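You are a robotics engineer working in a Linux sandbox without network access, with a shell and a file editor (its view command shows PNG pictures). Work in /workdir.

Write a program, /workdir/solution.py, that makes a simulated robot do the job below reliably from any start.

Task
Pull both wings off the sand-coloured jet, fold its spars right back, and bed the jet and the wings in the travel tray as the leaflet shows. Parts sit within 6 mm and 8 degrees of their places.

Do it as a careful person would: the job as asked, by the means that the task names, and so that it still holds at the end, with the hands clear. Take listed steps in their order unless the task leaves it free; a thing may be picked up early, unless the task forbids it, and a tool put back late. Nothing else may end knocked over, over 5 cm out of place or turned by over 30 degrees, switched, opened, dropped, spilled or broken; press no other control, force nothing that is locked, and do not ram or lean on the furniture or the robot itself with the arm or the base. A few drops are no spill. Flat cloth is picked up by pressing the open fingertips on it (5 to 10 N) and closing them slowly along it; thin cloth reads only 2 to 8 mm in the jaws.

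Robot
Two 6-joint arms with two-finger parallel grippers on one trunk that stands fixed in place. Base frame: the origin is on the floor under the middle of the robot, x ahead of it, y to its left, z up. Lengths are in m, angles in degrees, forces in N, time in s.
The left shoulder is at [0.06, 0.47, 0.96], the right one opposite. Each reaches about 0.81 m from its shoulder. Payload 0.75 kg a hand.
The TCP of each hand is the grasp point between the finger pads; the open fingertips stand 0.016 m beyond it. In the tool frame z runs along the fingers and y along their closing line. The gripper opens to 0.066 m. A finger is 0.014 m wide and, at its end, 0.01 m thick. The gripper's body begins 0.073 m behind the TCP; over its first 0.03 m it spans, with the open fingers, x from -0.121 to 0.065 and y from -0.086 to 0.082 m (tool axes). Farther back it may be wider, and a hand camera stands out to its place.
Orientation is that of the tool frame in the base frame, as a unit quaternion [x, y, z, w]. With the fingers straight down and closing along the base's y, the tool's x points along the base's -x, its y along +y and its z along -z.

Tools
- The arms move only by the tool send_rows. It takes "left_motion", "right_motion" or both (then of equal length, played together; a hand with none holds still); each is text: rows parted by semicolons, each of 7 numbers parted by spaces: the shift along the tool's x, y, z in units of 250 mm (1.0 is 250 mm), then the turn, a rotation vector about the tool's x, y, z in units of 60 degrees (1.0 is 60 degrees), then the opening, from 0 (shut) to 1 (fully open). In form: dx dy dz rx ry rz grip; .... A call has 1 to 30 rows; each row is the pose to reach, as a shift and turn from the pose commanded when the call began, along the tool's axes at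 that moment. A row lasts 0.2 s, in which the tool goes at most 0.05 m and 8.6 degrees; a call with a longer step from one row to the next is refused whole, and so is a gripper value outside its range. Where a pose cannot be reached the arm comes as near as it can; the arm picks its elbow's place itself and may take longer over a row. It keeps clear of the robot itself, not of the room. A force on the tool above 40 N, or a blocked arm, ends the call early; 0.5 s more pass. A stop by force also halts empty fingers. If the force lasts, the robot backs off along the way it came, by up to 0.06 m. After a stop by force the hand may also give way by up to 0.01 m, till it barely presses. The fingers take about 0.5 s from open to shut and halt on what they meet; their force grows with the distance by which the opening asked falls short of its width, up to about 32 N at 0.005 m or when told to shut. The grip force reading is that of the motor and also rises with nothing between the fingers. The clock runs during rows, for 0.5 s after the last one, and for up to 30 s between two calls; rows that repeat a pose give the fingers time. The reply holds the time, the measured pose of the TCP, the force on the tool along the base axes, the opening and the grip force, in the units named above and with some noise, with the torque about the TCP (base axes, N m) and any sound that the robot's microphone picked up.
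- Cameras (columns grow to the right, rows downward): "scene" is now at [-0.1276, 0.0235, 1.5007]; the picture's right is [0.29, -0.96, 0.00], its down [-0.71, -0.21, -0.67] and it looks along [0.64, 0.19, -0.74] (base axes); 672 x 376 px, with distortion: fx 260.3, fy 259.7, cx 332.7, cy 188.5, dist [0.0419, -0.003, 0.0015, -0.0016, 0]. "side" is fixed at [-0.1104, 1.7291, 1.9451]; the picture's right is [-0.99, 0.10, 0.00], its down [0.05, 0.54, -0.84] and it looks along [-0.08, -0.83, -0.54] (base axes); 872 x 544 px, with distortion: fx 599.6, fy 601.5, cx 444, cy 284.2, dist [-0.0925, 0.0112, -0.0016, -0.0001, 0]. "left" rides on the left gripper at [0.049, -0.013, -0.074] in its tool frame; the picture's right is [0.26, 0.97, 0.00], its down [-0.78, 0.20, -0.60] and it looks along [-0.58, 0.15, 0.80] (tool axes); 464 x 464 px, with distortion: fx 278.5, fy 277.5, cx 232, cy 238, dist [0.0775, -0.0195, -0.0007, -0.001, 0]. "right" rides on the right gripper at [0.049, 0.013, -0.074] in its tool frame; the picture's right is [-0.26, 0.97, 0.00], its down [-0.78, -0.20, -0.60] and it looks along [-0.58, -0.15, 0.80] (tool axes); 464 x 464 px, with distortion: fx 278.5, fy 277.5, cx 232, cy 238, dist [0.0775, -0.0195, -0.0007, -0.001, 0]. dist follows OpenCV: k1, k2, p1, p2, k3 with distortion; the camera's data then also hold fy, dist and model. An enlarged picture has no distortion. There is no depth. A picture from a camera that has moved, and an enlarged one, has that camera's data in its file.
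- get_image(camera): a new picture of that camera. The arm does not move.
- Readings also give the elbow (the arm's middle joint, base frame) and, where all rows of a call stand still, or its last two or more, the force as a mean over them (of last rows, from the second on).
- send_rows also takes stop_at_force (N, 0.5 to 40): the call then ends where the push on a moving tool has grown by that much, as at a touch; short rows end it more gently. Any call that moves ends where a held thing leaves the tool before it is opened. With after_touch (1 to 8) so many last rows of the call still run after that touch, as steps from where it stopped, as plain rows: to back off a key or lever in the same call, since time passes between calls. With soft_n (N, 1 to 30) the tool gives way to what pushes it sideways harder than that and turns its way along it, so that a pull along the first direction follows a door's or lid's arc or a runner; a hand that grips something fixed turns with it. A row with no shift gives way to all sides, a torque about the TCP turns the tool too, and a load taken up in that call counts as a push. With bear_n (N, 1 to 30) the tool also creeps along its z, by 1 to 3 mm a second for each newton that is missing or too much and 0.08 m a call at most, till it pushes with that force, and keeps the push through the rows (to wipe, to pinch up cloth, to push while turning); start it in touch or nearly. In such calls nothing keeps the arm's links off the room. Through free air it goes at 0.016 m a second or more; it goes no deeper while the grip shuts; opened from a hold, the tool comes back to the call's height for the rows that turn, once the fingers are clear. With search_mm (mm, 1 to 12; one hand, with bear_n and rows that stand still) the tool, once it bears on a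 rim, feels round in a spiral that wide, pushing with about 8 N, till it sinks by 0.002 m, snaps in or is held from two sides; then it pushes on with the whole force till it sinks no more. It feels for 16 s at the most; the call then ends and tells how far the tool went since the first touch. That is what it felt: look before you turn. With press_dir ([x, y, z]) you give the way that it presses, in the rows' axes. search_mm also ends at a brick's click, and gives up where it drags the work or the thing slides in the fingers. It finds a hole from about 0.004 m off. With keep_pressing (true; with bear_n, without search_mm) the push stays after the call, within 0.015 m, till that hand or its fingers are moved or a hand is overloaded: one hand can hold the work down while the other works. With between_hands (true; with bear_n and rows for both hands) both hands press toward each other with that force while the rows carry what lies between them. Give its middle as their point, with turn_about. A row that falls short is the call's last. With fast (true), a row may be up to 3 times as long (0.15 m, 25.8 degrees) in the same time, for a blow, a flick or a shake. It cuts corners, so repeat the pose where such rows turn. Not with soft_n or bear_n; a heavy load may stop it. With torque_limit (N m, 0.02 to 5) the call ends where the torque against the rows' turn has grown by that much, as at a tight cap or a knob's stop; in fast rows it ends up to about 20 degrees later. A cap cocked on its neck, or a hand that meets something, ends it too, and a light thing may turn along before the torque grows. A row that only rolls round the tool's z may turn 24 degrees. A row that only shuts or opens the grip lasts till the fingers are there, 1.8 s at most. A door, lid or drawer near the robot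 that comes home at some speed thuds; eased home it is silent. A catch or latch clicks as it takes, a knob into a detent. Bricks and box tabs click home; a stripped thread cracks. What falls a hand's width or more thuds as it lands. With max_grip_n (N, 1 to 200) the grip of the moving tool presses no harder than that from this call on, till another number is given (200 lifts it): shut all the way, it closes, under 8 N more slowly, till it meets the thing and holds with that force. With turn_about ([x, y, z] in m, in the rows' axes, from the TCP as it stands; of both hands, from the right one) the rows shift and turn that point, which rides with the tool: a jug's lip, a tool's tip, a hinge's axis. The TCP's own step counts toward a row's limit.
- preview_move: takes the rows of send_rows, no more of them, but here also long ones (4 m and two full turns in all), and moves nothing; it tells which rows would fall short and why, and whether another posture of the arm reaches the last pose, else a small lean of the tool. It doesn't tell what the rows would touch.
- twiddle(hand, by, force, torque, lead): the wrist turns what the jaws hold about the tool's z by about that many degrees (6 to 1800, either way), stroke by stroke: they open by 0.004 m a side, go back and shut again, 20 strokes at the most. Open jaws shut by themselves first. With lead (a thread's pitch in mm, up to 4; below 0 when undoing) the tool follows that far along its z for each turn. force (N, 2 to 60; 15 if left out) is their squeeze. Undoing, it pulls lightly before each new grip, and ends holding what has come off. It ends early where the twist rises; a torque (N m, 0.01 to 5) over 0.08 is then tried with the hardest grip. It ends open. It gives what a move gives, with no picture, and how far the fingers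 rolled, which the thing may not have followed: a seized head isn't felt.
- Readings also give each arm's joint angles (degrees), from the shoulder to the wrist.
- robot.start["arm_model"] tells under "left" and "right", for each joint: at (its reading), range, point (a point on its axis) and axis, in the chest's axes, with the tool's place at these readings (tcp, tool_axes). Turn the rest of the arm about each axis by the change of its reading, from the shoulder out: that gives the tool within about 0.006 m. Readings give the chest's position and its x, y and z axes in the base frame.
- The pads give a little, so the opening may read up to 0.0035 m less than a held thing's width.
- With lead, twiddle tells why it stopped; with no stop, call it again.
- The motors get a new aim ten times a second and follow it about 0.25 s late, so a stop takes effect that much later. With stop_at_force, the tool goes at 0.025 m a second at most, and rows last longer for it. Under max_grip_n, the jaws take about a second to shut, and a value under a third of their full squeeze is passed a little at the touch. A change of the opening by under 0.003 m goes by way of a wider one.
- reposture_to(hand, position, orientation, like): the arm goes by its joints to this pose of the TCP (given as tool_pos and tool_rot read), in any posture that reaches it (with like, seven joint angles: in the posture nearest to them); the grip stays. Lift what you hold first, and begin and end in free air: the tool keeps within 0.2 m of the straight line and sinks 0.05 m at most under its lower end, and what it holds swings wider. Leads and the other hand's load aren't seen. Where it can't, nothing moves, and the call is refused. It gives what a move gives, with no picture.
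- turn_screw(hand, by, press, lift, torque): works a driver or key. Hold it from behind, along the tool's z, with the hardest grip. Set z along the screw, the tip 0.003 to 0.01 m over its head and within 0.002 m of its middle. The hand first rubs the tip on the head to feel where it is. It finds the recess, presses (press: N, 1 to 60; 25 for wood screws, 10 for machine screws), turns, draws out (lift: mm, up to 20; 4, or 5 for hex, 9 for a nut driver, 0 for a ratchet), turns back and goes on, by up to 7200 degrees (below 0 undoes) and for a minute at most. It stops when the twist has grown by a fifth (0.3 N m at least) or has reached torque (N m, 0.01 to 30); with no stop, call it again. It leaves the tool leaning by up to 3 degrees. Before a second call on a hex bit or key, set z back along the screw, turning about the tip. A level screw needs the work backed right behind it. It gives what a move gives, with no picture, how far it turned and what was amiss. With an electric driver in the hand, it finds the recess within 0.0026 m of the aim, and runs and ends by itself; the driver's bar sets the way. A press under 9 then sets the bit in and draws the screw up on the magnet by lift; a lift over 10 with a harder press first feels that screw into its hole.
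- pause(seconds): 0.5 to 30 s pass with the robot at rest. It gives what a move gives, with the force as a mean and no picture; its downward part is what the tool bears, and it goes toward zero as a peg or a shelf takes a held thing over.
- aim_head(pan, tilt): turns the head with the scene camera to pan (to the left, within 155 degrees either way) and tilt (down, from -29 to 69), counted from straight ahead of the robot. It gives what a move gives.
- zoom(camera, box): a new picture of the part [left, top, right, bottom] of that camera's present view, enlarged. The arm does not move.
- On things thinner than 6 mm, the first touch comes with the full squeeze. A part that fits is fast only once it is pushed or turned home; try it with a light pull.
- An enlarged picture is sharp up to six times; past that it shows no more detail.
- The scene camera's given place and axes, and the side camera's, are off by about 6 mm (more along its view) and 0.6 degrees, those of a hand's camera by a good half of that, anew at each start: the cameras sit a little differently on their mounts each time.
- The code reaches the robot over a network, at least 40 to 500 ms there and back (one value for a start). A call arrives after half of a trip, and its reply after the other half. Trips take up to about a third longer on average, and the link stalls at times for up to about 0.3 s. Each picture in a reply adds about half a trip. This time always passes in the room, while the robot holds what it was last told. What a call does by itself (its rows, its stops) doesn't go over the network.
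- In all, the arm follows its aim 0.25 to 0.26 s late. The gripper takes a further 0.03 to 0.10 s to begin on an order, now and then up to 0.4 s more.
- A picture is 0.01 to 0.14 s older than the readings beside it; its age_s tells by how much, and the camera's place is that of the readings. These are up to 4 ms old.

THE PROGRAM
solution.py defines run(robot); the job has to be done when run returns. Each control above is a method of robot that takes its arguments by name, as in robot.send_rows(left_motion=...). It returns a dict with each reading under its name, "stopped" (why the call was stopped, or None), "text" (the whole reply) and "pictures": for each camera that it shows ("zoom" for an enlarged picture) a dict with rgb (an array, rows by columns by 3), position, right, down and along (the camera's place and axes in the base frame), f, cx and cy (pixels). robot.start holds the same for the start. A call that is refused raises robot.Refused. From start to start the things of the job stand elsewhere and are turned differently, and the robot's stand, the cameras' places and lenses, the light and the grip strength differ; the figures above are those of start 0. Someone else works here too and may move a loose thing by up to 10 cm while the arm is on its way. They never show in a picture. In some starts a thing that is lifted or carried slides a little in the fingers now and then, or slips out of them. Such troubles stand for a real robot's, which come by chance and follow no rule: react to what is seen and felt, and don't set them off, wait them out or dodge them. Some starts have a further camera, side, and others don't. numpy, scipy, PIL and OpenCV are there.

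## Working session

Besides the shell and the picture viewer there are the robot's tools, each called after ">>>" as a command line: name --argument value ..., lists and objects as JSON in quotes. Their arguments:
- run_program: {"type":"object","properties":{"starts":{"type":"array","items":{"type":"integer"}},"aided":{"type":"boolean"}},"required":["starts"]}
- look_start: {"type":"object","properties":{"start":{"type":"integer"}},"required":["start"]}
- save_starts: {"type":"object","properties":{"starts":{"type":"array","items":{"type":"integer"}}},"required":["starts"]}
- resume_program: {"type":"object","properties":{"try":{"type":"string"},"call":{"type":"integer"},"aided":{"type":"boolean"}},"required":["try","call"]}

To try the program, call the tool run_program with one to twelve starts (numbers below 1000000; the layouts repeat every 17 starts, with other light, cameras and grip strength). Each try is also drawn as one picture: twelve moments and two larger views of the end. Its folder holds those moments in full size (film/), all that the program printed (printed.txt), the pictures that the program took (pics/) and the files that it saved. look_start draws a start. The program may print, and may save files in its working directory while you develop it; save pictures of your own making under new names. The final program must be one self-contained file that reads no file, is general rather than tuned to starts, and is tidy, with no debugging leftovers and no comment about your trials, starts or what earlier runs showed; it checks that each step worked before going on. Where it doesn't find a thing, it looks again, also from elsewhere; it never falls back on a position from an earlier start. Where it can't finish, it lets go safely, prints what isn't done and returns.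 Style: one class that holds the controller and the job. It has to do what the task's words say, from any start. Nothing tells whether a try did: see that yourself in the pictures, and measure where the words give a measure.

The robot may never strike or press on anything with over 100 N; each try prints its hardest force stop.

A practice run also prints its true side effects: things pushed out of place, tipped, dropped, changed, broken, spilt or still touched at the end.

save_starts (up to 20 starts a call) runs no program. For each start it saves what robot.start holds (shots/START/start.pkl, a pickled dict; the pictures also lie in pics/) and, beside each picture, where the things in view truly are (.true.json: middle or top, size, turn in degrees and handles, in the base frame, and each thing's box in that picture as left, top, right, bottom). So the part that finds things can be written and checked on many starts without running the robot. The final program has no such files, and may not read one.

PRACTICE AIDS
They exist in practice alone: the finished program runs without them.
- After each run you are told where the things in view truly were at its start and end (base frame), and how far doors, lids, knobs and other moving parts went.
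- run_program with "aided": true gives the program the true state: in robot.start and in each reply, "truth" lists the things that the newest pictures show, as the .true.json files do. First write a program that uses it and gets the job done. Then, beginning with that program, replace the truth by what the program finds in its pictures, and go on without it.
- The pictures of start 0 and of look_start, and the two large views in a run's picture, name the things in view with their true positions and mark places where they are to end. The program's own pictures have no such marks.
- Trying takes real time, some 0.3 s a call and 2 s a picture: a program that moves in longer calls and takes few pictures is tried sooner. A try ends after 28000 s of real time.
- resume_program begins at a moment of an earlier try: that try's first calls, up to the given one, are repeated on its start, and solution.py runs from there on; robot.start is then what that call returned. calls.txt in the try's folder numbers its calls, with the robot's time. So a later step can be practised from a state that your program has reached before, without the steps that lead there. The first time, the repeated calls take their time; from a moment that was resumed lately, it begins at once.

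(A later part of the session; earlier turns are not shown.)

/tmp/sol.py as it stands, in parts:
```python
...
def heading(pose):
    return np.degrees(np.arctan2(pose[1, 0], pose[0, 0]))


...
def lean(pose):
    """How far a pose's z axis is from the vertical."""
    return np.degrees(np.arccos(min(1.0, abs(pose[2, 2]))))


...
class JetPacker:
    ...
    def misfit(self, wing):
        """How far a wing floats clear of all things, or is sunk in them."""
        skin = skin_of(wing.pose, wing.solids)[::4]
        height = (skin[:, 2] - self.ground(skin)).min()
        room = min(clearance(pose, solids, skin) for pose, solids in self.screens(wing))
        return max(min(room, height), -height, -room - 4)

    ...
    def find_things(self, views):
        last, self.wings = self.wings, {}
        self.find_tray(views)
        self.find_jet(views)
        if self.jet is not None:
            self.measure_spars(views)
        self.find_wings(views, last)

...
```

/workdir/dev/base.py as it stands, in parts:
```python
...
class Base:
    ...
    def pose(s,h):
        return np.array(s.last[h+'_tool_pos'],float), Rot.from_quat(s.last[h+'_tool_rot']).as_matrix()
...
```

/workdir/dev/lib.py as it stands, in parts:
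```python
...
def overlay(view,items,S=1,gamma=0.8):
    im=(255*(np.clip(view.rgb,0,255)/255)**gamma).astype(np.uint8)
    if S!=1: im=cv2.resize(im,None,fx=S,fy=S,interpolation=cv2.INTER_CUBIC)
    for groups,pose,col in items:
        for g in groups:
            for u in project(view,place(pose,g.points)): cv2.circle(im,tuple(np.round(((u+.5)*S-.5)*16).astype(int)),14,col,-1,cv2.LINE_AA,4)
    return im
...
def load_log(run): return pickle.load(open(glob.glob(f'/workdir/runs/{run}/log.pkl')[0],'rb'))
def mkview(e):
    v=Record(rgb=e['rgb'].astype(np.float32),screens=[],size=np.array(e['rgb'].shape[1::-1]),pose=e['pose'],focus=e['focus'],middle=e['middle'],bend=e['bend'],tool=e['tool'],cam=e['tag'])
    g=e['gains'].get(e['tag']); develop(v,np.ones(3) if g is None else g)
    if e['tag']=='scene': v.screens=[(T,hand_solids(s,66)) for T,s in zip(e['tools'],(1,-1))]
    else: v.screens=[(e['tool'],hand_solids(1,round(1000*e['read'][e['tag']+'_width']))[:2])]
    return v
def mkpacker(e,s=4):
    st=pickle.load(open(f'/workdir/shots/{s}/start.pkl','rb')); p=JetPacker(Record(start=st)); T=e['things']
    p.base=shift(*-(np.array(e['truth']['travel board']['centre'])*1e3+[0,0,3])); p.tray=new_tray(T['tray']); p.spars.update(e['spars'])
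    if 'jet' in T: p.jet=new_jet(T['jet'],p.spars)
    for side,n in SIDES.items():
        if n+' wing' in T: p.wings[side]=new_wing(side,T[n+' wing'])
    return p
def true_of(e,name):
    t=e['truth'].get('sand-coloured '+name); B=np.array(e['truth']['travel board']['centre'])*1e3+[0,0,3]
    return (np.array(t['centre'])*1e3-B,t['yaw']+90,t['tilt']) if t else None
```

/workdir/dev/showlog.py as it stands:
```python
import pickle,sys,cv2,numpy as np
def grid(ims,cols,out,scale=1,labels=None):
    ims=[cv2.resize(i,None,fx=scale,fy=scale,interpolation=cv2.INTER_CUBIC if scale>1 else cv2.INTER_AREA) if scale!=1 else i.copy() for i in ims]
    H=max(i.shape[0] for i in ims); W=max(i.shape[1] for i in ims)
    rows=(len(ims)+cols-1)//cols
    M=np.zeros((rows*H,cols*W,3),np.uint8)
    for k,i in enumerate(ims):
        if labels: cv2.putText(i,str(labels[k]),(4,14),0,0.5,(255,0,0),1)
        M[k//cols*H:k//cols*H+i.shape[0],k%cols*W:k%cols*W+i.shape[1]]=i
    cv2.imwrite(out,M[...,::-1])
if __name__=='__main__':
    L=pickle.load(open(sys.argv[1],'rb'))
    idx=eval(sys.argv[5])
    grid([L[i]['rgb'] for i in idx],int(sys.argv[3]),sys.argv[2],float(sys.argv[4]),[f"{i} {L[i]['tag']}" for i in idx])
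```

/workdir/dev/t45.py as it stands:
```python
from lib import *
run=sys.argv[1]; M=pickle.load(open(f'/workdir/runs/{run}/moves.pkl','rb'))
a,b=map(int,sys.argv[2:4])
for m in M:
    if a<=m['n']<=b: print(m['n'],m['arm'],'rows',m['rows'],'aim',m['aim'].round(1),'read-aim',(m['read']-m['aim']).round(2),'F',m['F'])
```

```bash
cd /workdir/dev; for r in 16 0 2; do echo run $r; python3 t45.py 026_start$r 0 158 | grep right | head -9; done; sed -n 1,26p ../runs/026_start16/calls.txt | tr '\n' ';'; sed -n 148,155p ../runs/026_start16/calls.txt
```

```text
run 16
3 right rows 1 aim [60.6 16.4 68.3  0.1 96.2 60.4] read-aim [-0.   -0.01  0.07  0.03 -0.15 -0.06] F [0.8 2.  1.6]
14 right rows 38 aim [ 56.2  30.1  84.8 -39.   63.6 -75.8] read-aim [0.14 0.83 1.   0.1  0.03 0.06] F [-1.7 -1.7 -1.1]
18 right rows 66 aim [ 13.   21.1 113.3  70.2  49.1  81.9] read-aim [-0.06  0.75  0.25 -0.05  0.11  0.1 ] F [ 0.9 -0.6 -0.5]
21 right rows 38 aim [33.4 19.8 97.4  5.2 54.4 -0.2] read-aim [ 0.04  0.95  0.57 -0.2   0.11  0.17] F [-1.5 -1.1 -0.8]
23 right rows 20 aim [-28.5 -23.5 117.2   1.2  88.2 -28.1] read-aim [ 1.17  0.1   0.88  0.24 -0.31 -1.27] F [4.  2.8 1.6]
151 right rows 30 aim [39.8 43.9 70.1 50.4 39.6 96.7] read-aim [ 2.6   0.71  0.99  1.14 -0.15 -0.74] F [ 2.9  3.2 -0.1]
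153 right rows 7 aim [ 41.9  52.1  59.9  47.1  39.9 101.9] read-aim [ 2.19  0.48  0.08  1.01 -0.03 -0.66] F [1.3 0.6 4.9]
154 right rows 5 aim [ 41.2  52.4  60.1  46.7  39.9 102.1] read-aim [ 2.79  0.88 -0.22  0.47  0.09 -0.29] F [-0.5  1.   3.1]
156 right rows 2 aim [ 41.2  52.4  60.1  46.7  39.9 102.1] read-aim [ 2.73  0.86 -0.28  0.49  0.36 -0.19] F [0.2 1.3 1. ]
run 0
3 right rows 1 aim [60.6 15.8 65.4 -0.  99.6 60.4] read-aim [-0.01  0.04 -0.03  0.04  0.03 -0.07] F [0.8 0.6 1.3]
14 right rows 38 aim [ 56.1  29.4  87.8 -39.7  62.  -73.9] read-aim [ 0.08  1.22  0.45  0.14  0.02 -0.17] F [ 0.1  1.  -0.7]
18 right rows 66 aim [20.  22.7 98.8 43.9 54.2 88.2] read-aim [-0.07  0.93  0.42 -0.03  0.13 -0.  ] F [-0.3 -1.   0. ]
21 right rows 38 aim [34.7 19.5 97.4  3.8 53.9  5.7] read-aim [-0.05  0.92  0.49 -0.12  0.16 -0.27] F [-0.3  1.  -0.6]
23 right rows 20 aim [-27.  -23.7 115.5   0.3  89.3 -22.8] read-aim [ 0.79  0.65  0.06  0.09  0.09 -0.59] F [1.6 2.1 1.1]
157 right rows 31 aim [ 37.3  48.9  51.8  31.1  68.1 104.4] read-aim [ 2.23  1.28 -0.47 -0.64  0.68  0.58] F [ 2.   1.7 -0.9]
run 2
3 right rows 1 aim [61.5 21.7 61.1  0.1 98.  61.1] read-aim [-0.02  0.04 -0.1   0.05  0.14 -0.04] F [-1.  -0.2 -1. ]
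14 right rows 38 aim [ 52.4  37.   74.5 -38.3  64.6 -81.2] read-aim [0.2  0.92 0.96 0.08 0.07 0.21] F [-0.9 -0.5 -0.2]
17 right rows 60 aim [15.9 36.  75.8 41.4 70.1 66.1] read-aim [ 0.05  1.26  0.29 -0.14  0.12  0.03] F [ 2.1  1.  -1. ]
19 right rows 30 aim [30.  25.3 88.3  8.3 54.1  1.4] read-aim [ 0.09  1.07  0.62  0.12 -0.09 -0.12] F [-1.6 -0.8 -0.9]
21 right rows 21 aim [-32.2 -24.  116.3   5.3  86.  -28.1] read-aim [ 2.09  0.54  0.18  0.37  0.02 -2.08] F [5.4 6.9 1.6]
103 right rows 33 aim [ 66.4  31.1  85.7 -24.4  31.5  63.9] read-aim [ 0.19  1.31  0.31  0.68  0.5  -0.64] F [-0.6 -1.7 -2.7]
105 right rows 7 aim [ 65.1  38.8  79.1 -25.   30.2  63.8] read-aim [-0.05  1.25  0.25  0.23  0.51 -0.3 ] F [-0.9 -2.7 -0.5]
107 right rows 7 aim [ 64.5  43.   75.1 -25.2  29.7  63.7] read-aim [-0.01  1.19  0.6   0.46  0.26 -0.58] F [ 0.1  0.5 -0.6]
108 right rows 5 aim [ 64.5  43.   75.1 -25.4  29.7  63.8] read-aim [-0.03  1.23  0.49  0.28 -0.16 -0.35] F [ 1.2  3.8 -0.7]
1 0.8 s send_rows;2 2.9 s reposture_to;3 3.8 s send_rows;4 6.4 s reposture_to;5 7.7 s aim_head;6 7.8 s get_image;7 8.8 s zoom;8 9.1 s zoom;9 9.4 s zoom;10 9.8 s zoom;11 10.1 s zoom;12 12.6 s get_image;13 20.1 s send_rows;14 22.5 s send_rows;15 22.7 s get_image;16 33.4 s send_rows;17 40.1 s send_rows;18 41.9 s send_rows;19 42.1 s get_image;20 55.3 s send_rows;21 57.6 s send_rows;22 57.8 s get_image;23 62.8 s send_rows;24 63.6 s reposture_to;25 64.0 s get_image;26 70.3 s send_rows;148 399.7 s reposture_to
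149 399.9 s zoom
150 400.2 s zoom
151 409.4 s send_rows
152 409.6 s get_image
153 411.9 s send_rows
154 413.5 s send_rows
155 413.7 s get_image
```

View /workdir/runs/026_start16/film.png

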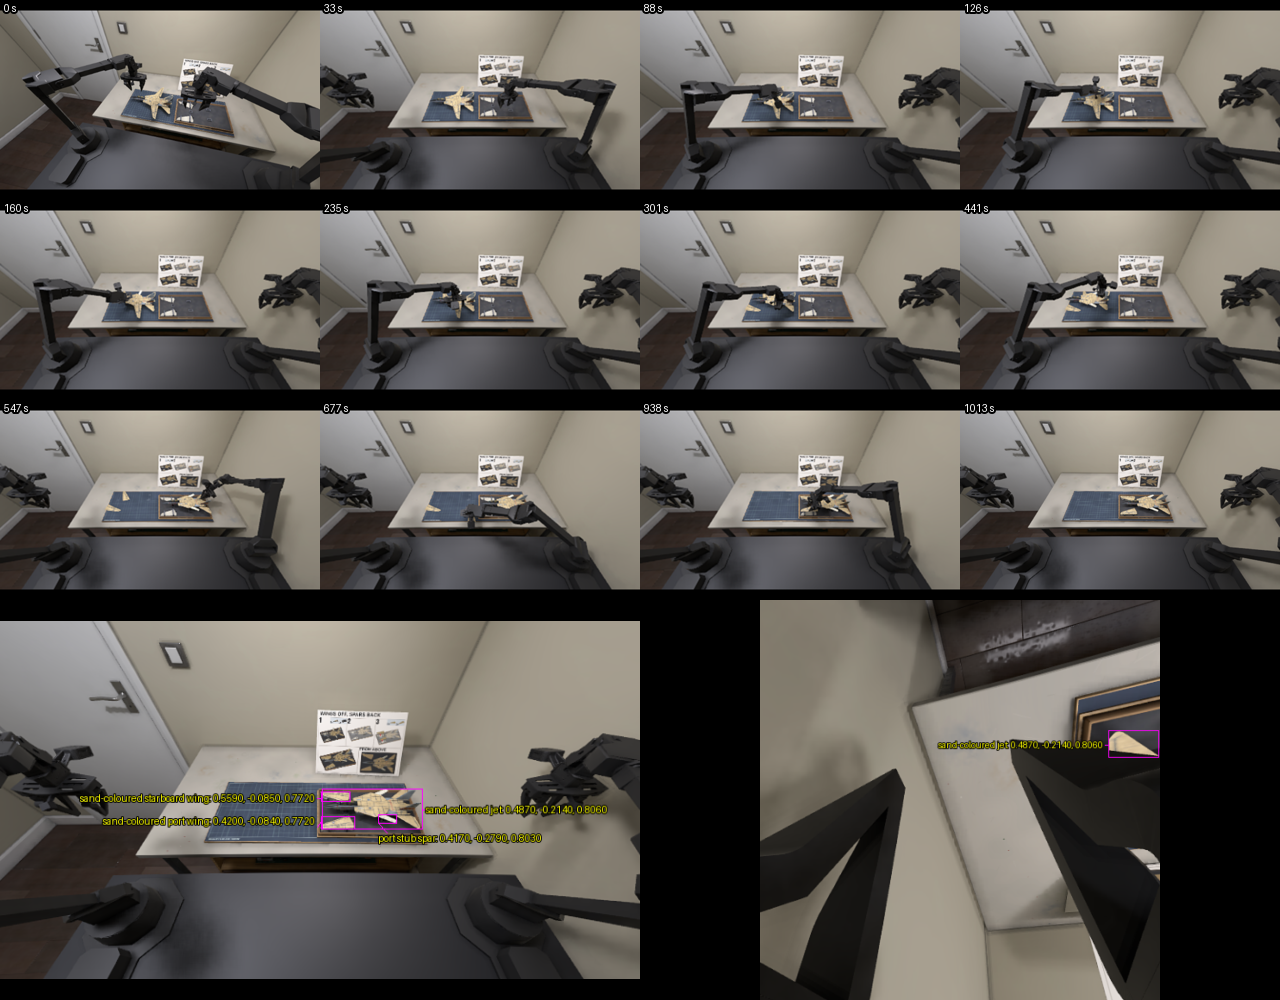

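```bash
cd /workdir/dev; for r in 16 0 2 4 11 12; do echo run $r; python3 t45.py 026_start$r 0 1580 | awk '/aim \[ ?-?(2[0-9]|3[0-9])\.[0-9]? +-2[0-9]\./' | cut -c1-150 | grep -E "right" | head -5; done; for r in 16 0 ; do python3 t45.py 026_start$r 0 1580 | awk '/aim \[ ?-?(2[0-9]|3[0-9])\.[0-9]? +-2[0-9]\./' | cut -c1-150 | grep -E "left" | head -8; done
```

```text
run 16
23 right rows 20 aim [-28.5 -23.5 117.2   1.2  88.2 -28.1] read-aim [ 1.17  0.1   0.88  0.24 -0.31 -1.27] F [4.  2.8 1.6]
160 right rows 32 aim [-29.  -23.6 117.6   1.1  88.3 -27.8] read-aim [ 1.82  0.51  1.1   0.36 -0.3  -0.44] F [-0.2 -0.1 -0.4]
258 right rows 33 aim [-28.3 -24.  117.5   1.6  88.5 -27.9] read-aim [ 0.75  0.66  0.23  0.33 -0.32 -1.13] F [ 2.6  4.2 -0.3]
360 right rows 37 aim [-28.9 -23.9 117.1   1.4  88.9 -28.5] read-aim [ 1.26  0.05  0.47  0.25  0.12 -1.12] F [2.3 6.  2.7]
460 right rows 33 aim [-28.9 -24.  117.4   1.3  88.7 -28.6] read-aim [ 1.21  0.35  0.34  0.41  0.17 -1.2 ] F [3.1 4.5 0.2]
run 0
23 right rows 20 aim [-27.  -23.7 115.5   0.3  89.3 -22.8] read-aim [ 0.79  0.65  0.06  0.09  0.09 -0.59] F [1.6 2.1 1.1]
177 right rows 31 aim [-28.  -23.8 116.    0.3  89.2 -23.2] read-aim [ 0.41 -0.53  1.24  1.4  -0.59 -2.05] F [3.6 5.2 2.2]
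188 right rows 29 aim [-27.3 -23.7 115.6   0.1  89.4 -23. ] read-aim [ 0.82  0.46  0.29  0.41  0.34 -0.85] F [2.2 3.2 0. ]
216 right rows 33 aim [-27.3 -23.7 115.6   0.2  89.1 -23. ] read-aim [ 1.32  0.85 -0.09  0.11  0.12 -0.41] F [ 2.1  3.1 -0.4]
227 right rows 30 aim [-27.3 -23.8 115.6   0.1  89.4 -23.1] read-aim [ 0.99  0.56  0.47  0.18  0.01 -0.69] F [ 2.4  3.2 -2.5]
run 2
21 right rows 21 aim [-32.2 -24.  116.3   5.3  86.  -28.1] read-aim [ 2.09  0.54  0.18  0.37  0.02 -2.08] F [5.4 6.9 1.6]
142 right rows 31 aim [-32.2 -24.1 116.3   5.5  85.9 -28.1] read-aim [ 1.98  0.33  0.11  0.29  0.27 -2.13] F [5.3 6.1 1.2]
364 right rows 26 aim [-32.3 -24.3 116.5   5.6  85.8 -28.3] read-aim [ 1.98  0.32  0.19  0.32 -0.16 -1.04] F [4.  5.3 2.3]
run 4
23 right rows 19 aim [-25.3 -26.  117.9  -6.5  88.6 -27.2] read-aim [ 0.36  0.3   0.4  -0.11  0.33  0.33] F [ 0.  -0.8  0.1]
148 right rows 33 aim [-25.3 -25.8 117.8  -6.3  88.6 -27.2] read-aim [-0.1   0.59  0.35 -0.09  0.12  0.04] F [ 0.2 -1.3 -0.1]
223 right rows 34 aim [-25.1 -25.7 117.7  -6.5  88.8 -26.7] read-aim [ 0.12  0.4   0.65 -0.12 -0.08  0.28] F [ 1.7 -0.5  0.7]
281 right rows 23 aim [-25.1 -25.7 117.8  -6.4  88.9 -27.3] read-aim [ 0.14  0.65  0.24 -0.04  0.04  0.08] F [-0.4  0.  -1.6]
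run 11
23 right rows 19 aim [-29.3 -26.3 119.5   0.3  84.7 -28.9] read-aim [-0.07  0.11  0.74 -0.09 -0.03 -0.36] F [-0.3  0.1  0. ]
270 right rows 35 aim [-29.2 -26.8 120.2   0.4  84.6 -29.1] read-aim [ 0.    0.26  0.41  0.03 -0.02 -0.02] F [ 0.3  1.4 -1. ]
405 right rows 33 aim [-29.2 -26.7 119.9   0.3  84.5 -29.5] read-aim [ 0.07  0.2   0.6  -0.13  0.24  0.17] F [ 0.4 -1.   0.7]
471 right rows 36 aim [-29.5 -26.8 120.1   0.5  84.5 -29.3] read-aim [ 0.21  0.4   0.5  -0.23  0.04  0.43] F [ 0.7 -0.3 -0.9]
run 12
22 right rows 19 aim [-28.5 -25.4 118.2  -1.2  86.2 -29.5] read-aim [ 0.25  0.45  0.38  0.   -0.2  -0.07] F [ 0.7 -0.5 -0.5]
114 right rows 26 aim [-28.6 -25.8 118.7  -0.9  86.1 -29.9] read-aim [-0.03  0.76  0.05 -0.1   0.33  0.13] F [ 2.7 -1.   1.8]
176 right rows 23 aim [-28.9 -25.8 118.8  -0.9  86.3 -30. ] read-aim [-0.49  0.37  0.24 -0.07 -0.15 -0.43] F [ 0.9  0.4 -0.2]
224 right rows 35 aim [-28.8 -25.9 118.7  -1.1  86.2 -29.8] read-aim [0.48 0.23 0.4  0.04 0.24 0.65] F [ 1.1 -0.6  2.2]
270 right rows 34 aim [-28.6 -25.8 118.9  -1.   86.1 -29.6] read-aim [-0.36  0.41  0.32 -0.26  0.38 -0.15] F [ 0.6 -1.1  0.7]
35 left rows 18 aim [ 26.5 -23.9 116.8   2.2  89.1  25.9] read-aim [ 0.4   0.55  0.21 -0.23  0.11  0.64] F [ 1.   0.  -0.2]
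62 left rows 29 aim [ 26.6 -24.  117.    2.2  89.1  26. ] read-aim [ 1.09 -0.24  0.7  -1.   -0.61  1.1 ] F [0.3 0.7 0.3]
101 left rows 35 aim [ 26.1 -24.3 117.6   2.   88.2  25.6] read-aim [-0.13  0.72 -0.17  0.11  0.4  -0.2 ] F [1.6 0.  1.6]
115 left rows 35 aim [ 26.1 -24.1 117.5   2.2  88.4  25.8] read-aim [ 0.34  0.04  0.93 -0.04 -0.05  0.44] F [0.4 0.  0.2]
130 left rows 44 aim [ 26.2 -24.1 117.6   1.9  88.4  25.8] read-aim [ 0.02  0.31  0.3  -0.11  0.3   0.32] F [-0.6  0.  -0.8]
147 left rows 43 aim [ 26.2 -24.2 117.5   1.9  88.3  25.8] read-aim [-0.13  0.41  0.14  0.1  -0.19  0.26] F [2.3 1.1 1.2]
192 left rows 39 aim [ 26.3 -24.2 117.7   2.   88.4  25.8] read-aim [-0.25  0.2   0.41 -0.   -0.05 -0.19] F [-0.8  0.1 -0.3]
284 left rows 43 aim [ 26.3 -24.2 117.7   2.2  88.3  25.9] read-aim [-0.29 -0.    0.48  0.02  0.25 -0.45] F [ 0.2 -1.4  0.1]
35 left rows 19 aim [ 27.3 -24.5 116.2   1.9  90.2  27. ] read-aim [-0.09  0.63 -0.15  0.12  0.41  0.08] F [ 0.8 -0.3 -0.4]
69 left rows 49 aim [ 27.9 -24.6 115.8   1.8  90.5  27.8] read-aim [-0.04  0.44  0.36  0.13  0.03 -0.12] F [2.2 1.3 0.4]
97 left rows 25 aim [ 27.8 -24.5 116.    1.7  90.4  27.9] read-aim [ 1.34  0.11  0.79 -0.99 -0.44  1.17] F [-1.3  0.  -0.7]
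135 left rows 37 aim [ 27.6 -24.6 116.    2.   90.6  27.2] read-aim [ 1.41 -0.2   0.83 -0.89 -0.03  1.39] F [-0.2  0.2 -0.2]
154 left rows 41 aim [ 27.6 -24.4 115.9   1.9  90.3  27.5] read-aim [-0.    0.72  0.1  -0.02  0.11  0.  ] F [ 0.7 -1.   0.9]
198 left rows 47 aim [ 27.5 -24.4 116.    1.9  90.4  27.5] read-aim [0.17 0.61 0.26 0.01 0.04 0.04] F [ 0.8  0.3 -1. ]
259 left rows 39 aim [ 27.6 -24.5 116.    1.8  90.3  27.8] read-aim [-0.18  0.32  0.39  0.1   0.05 -0.18] F [1.  0.8 1. ]
292 left rows 39 aim [ 27.6 -24.4 115.9   2.   90.3  27.5] read-aim [ 0.02  0.45  0.89 -0.06  0.13  0.04] F [-0.9 -0.4 -2.6]
```

```bash
cd /workdir/dev; cat > t46.py <<'E'
from lib import *
run,n0,n1=sys.argv[1],int(sys.argv[2]),int(sys.argv[3])
L=load_log(run); idx=[i for i,e in enumerate(L) if n0<=e['n']<=n1]; print(idx,[L[i]['tag'] for i in idx])
p=mkpacker(L[idx[0]]); views=[mkview(L[i]) for i in idx]
for w in p.wings.values(): print('last',w.name,w.pose[:3,3],heading(w.pose),true_of(L[idx[0]],w.name))
orig=p.weigh_wing
def ww(side,pose,level,views,ev):
    w=orig(side,pose,level,views,ev)
    if w.worth>0.3 or np.linalg.norm(pose[:3,3]-true_of(L[idx[0]],w.name)[0])<15: print('   ',w.name,level,pose[:3,3],'->',w.pose[:3,3],f'h{heading(w.pose):.0f} t{lean(w.pose):.0f} sc{w.score:.2f} w{w.worth:.2f} mis{p.misfit(w):.1f}')
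    return w
p.weigh_wing=ww
for vs in (views[:2],views):
    print('views',len(vs)); p.find_things(vs)
    for w in p.wings.values(): print(w.name,w.pose[:3,3],heading(w.pose),w.score,w.worth)
ims=[overlay(v,[(t.edges,t.pose,c) for t,c in zip((p.jet,*p.wings.values()),((0,255,0),(255,0,0),(0,0,255)))]) for v in views]
grid([ims[0]]+ims[2:],3,'/workdir/v/a.png')
E
python3 t46.py 026_start0 293 302 | cut -c1-150 | head -70
```

```text
[76, 77, 78, 79] ['scene', 'scene', 'left', 'left']
last port wing [-112.99  112.91    2.86] -93.74464720059885 (array([-112.,  113.,    3.]), 266.0, 0)
last starboard wing [-91.83 170.7   46.65] -69.31479979129946 (array([-89., 168.,  45.]), -70.0, 3)
views 2
    port wing True [-112.99  112.91    2.5 ] -> [-112.72  113.02    2.56] h-93 t0 sc0.84 w2.77 mis0.1
    port wing False [-112.99  112.91    2.86] -> [-113.75  112.86    4.15] h-93 t2 sc0.86 w2.58 mis0.6
    starboard wing False [-91.83 170.7   46.65] -> [-91.98 168.95  48.18] h-68 t5 sc0.61 w0.88 mis1.2
    starboard wing False [-91.83 170.7   46.65] -> [-91.98 168.95  48.18] h-68 t5 sc0.61 w0.88 mis1.2
    starboard wing False [-60.  180.    2.5] -> [-59.33 175.85   5.66] h-70 t8 sc0.75 w0.91 mis0.4
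    starboard wing True [-60.  180.    2.5] -> [-56.19 173.62   2.52] h-73 t0 sc0.64 w0.84 mis0.0
    starboard wing False [-76. 172.  25.] -> [-78.69 171.49  30.8 ] h-70 t5 sc0.80 w0.68 mis9.2
    starboard wing False [-92. 172.  48.] -> [-92.22 168.84  48.49] h-68 t5 sc0.61 w0.88 mis1.0
port wing [-112.72  113.02    2.56] -93.4216737788333 0.8361179329135817 2.7716077453601793
starboard wing [-59.33 175.85   5.66] -69.89480743516118 0.7493644074521846 0.9059199459907129
views 4
    port wing True [-112.72  113.02    2.5 ] -> [-113.05  112.93    2.84] h-94 t0 sc0.75 w6.05 mis0.2
    port wing False [-112.72  113.02    2.56] -> [-113.12  113.01    3.26] h-94 t1 sc0.76 w5.58 mis0.3
    starboard wing False [-225.32    5.04    2.21] -> [-226.      8.85    1.15] h-78 t10 sc0.01 w0.41 mis0.0
    starboard wing False [-225.32    5.04    2.21] -> [-225.41    4.31    2.55] h-80 t14 sc0.01 w0.30 mis7.8
    starboard wing False [-226.     18.85    1.15] -> [-227.13   17.2     3.72] h-80 t11 sc0.01 w0.30 mis1.8
    starboard wing False [-226.      8.85    1.15] -> [-228.14   13.32    0.79] h-75 t19 sc0.00 w0.37 mis9.1
    starboard wing False [-226.      8.85    1.15] -> [-225.5     7.82    1.32] h-80 t18 sc0.01 w0.42 mis1.2
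    starboard wing False [-226.      8.85    1.15] -> [-228.82   10.05   -0.18] h-72 t15 sc0.01 w0.42 mis6.5
    starboard wing False [-236.      8.85    1.15] -> [-237.38    8.97    0.33] h-79 t9 sc0.01 w0.39 mis0.0
    starboard wing False [-226.     -1.15    1.15] -> [-230.52   -0.69    3.04] h-79 t10 sc0.00 w0.45 mis2.5
    starboard wing False [-226.      8.85    1.15] -> [-226.23   10.45    1.91] h-76 t10 sc0.01 w0.47 mis0.4
    starboard wing False [-226.      8.85    1.15] -> [-227.65   10.45    1.99] h-81 t12 sc0.01 w0.38 mis0.2
port wing [-113.05  112.93    2.84] -93.66792863197497 0.7478631221838008 6.054046867543235
starboard wing [-226.23   10.45    1.91] -75.62267122790608 0.011802362923942107 0.47236824426480273
```

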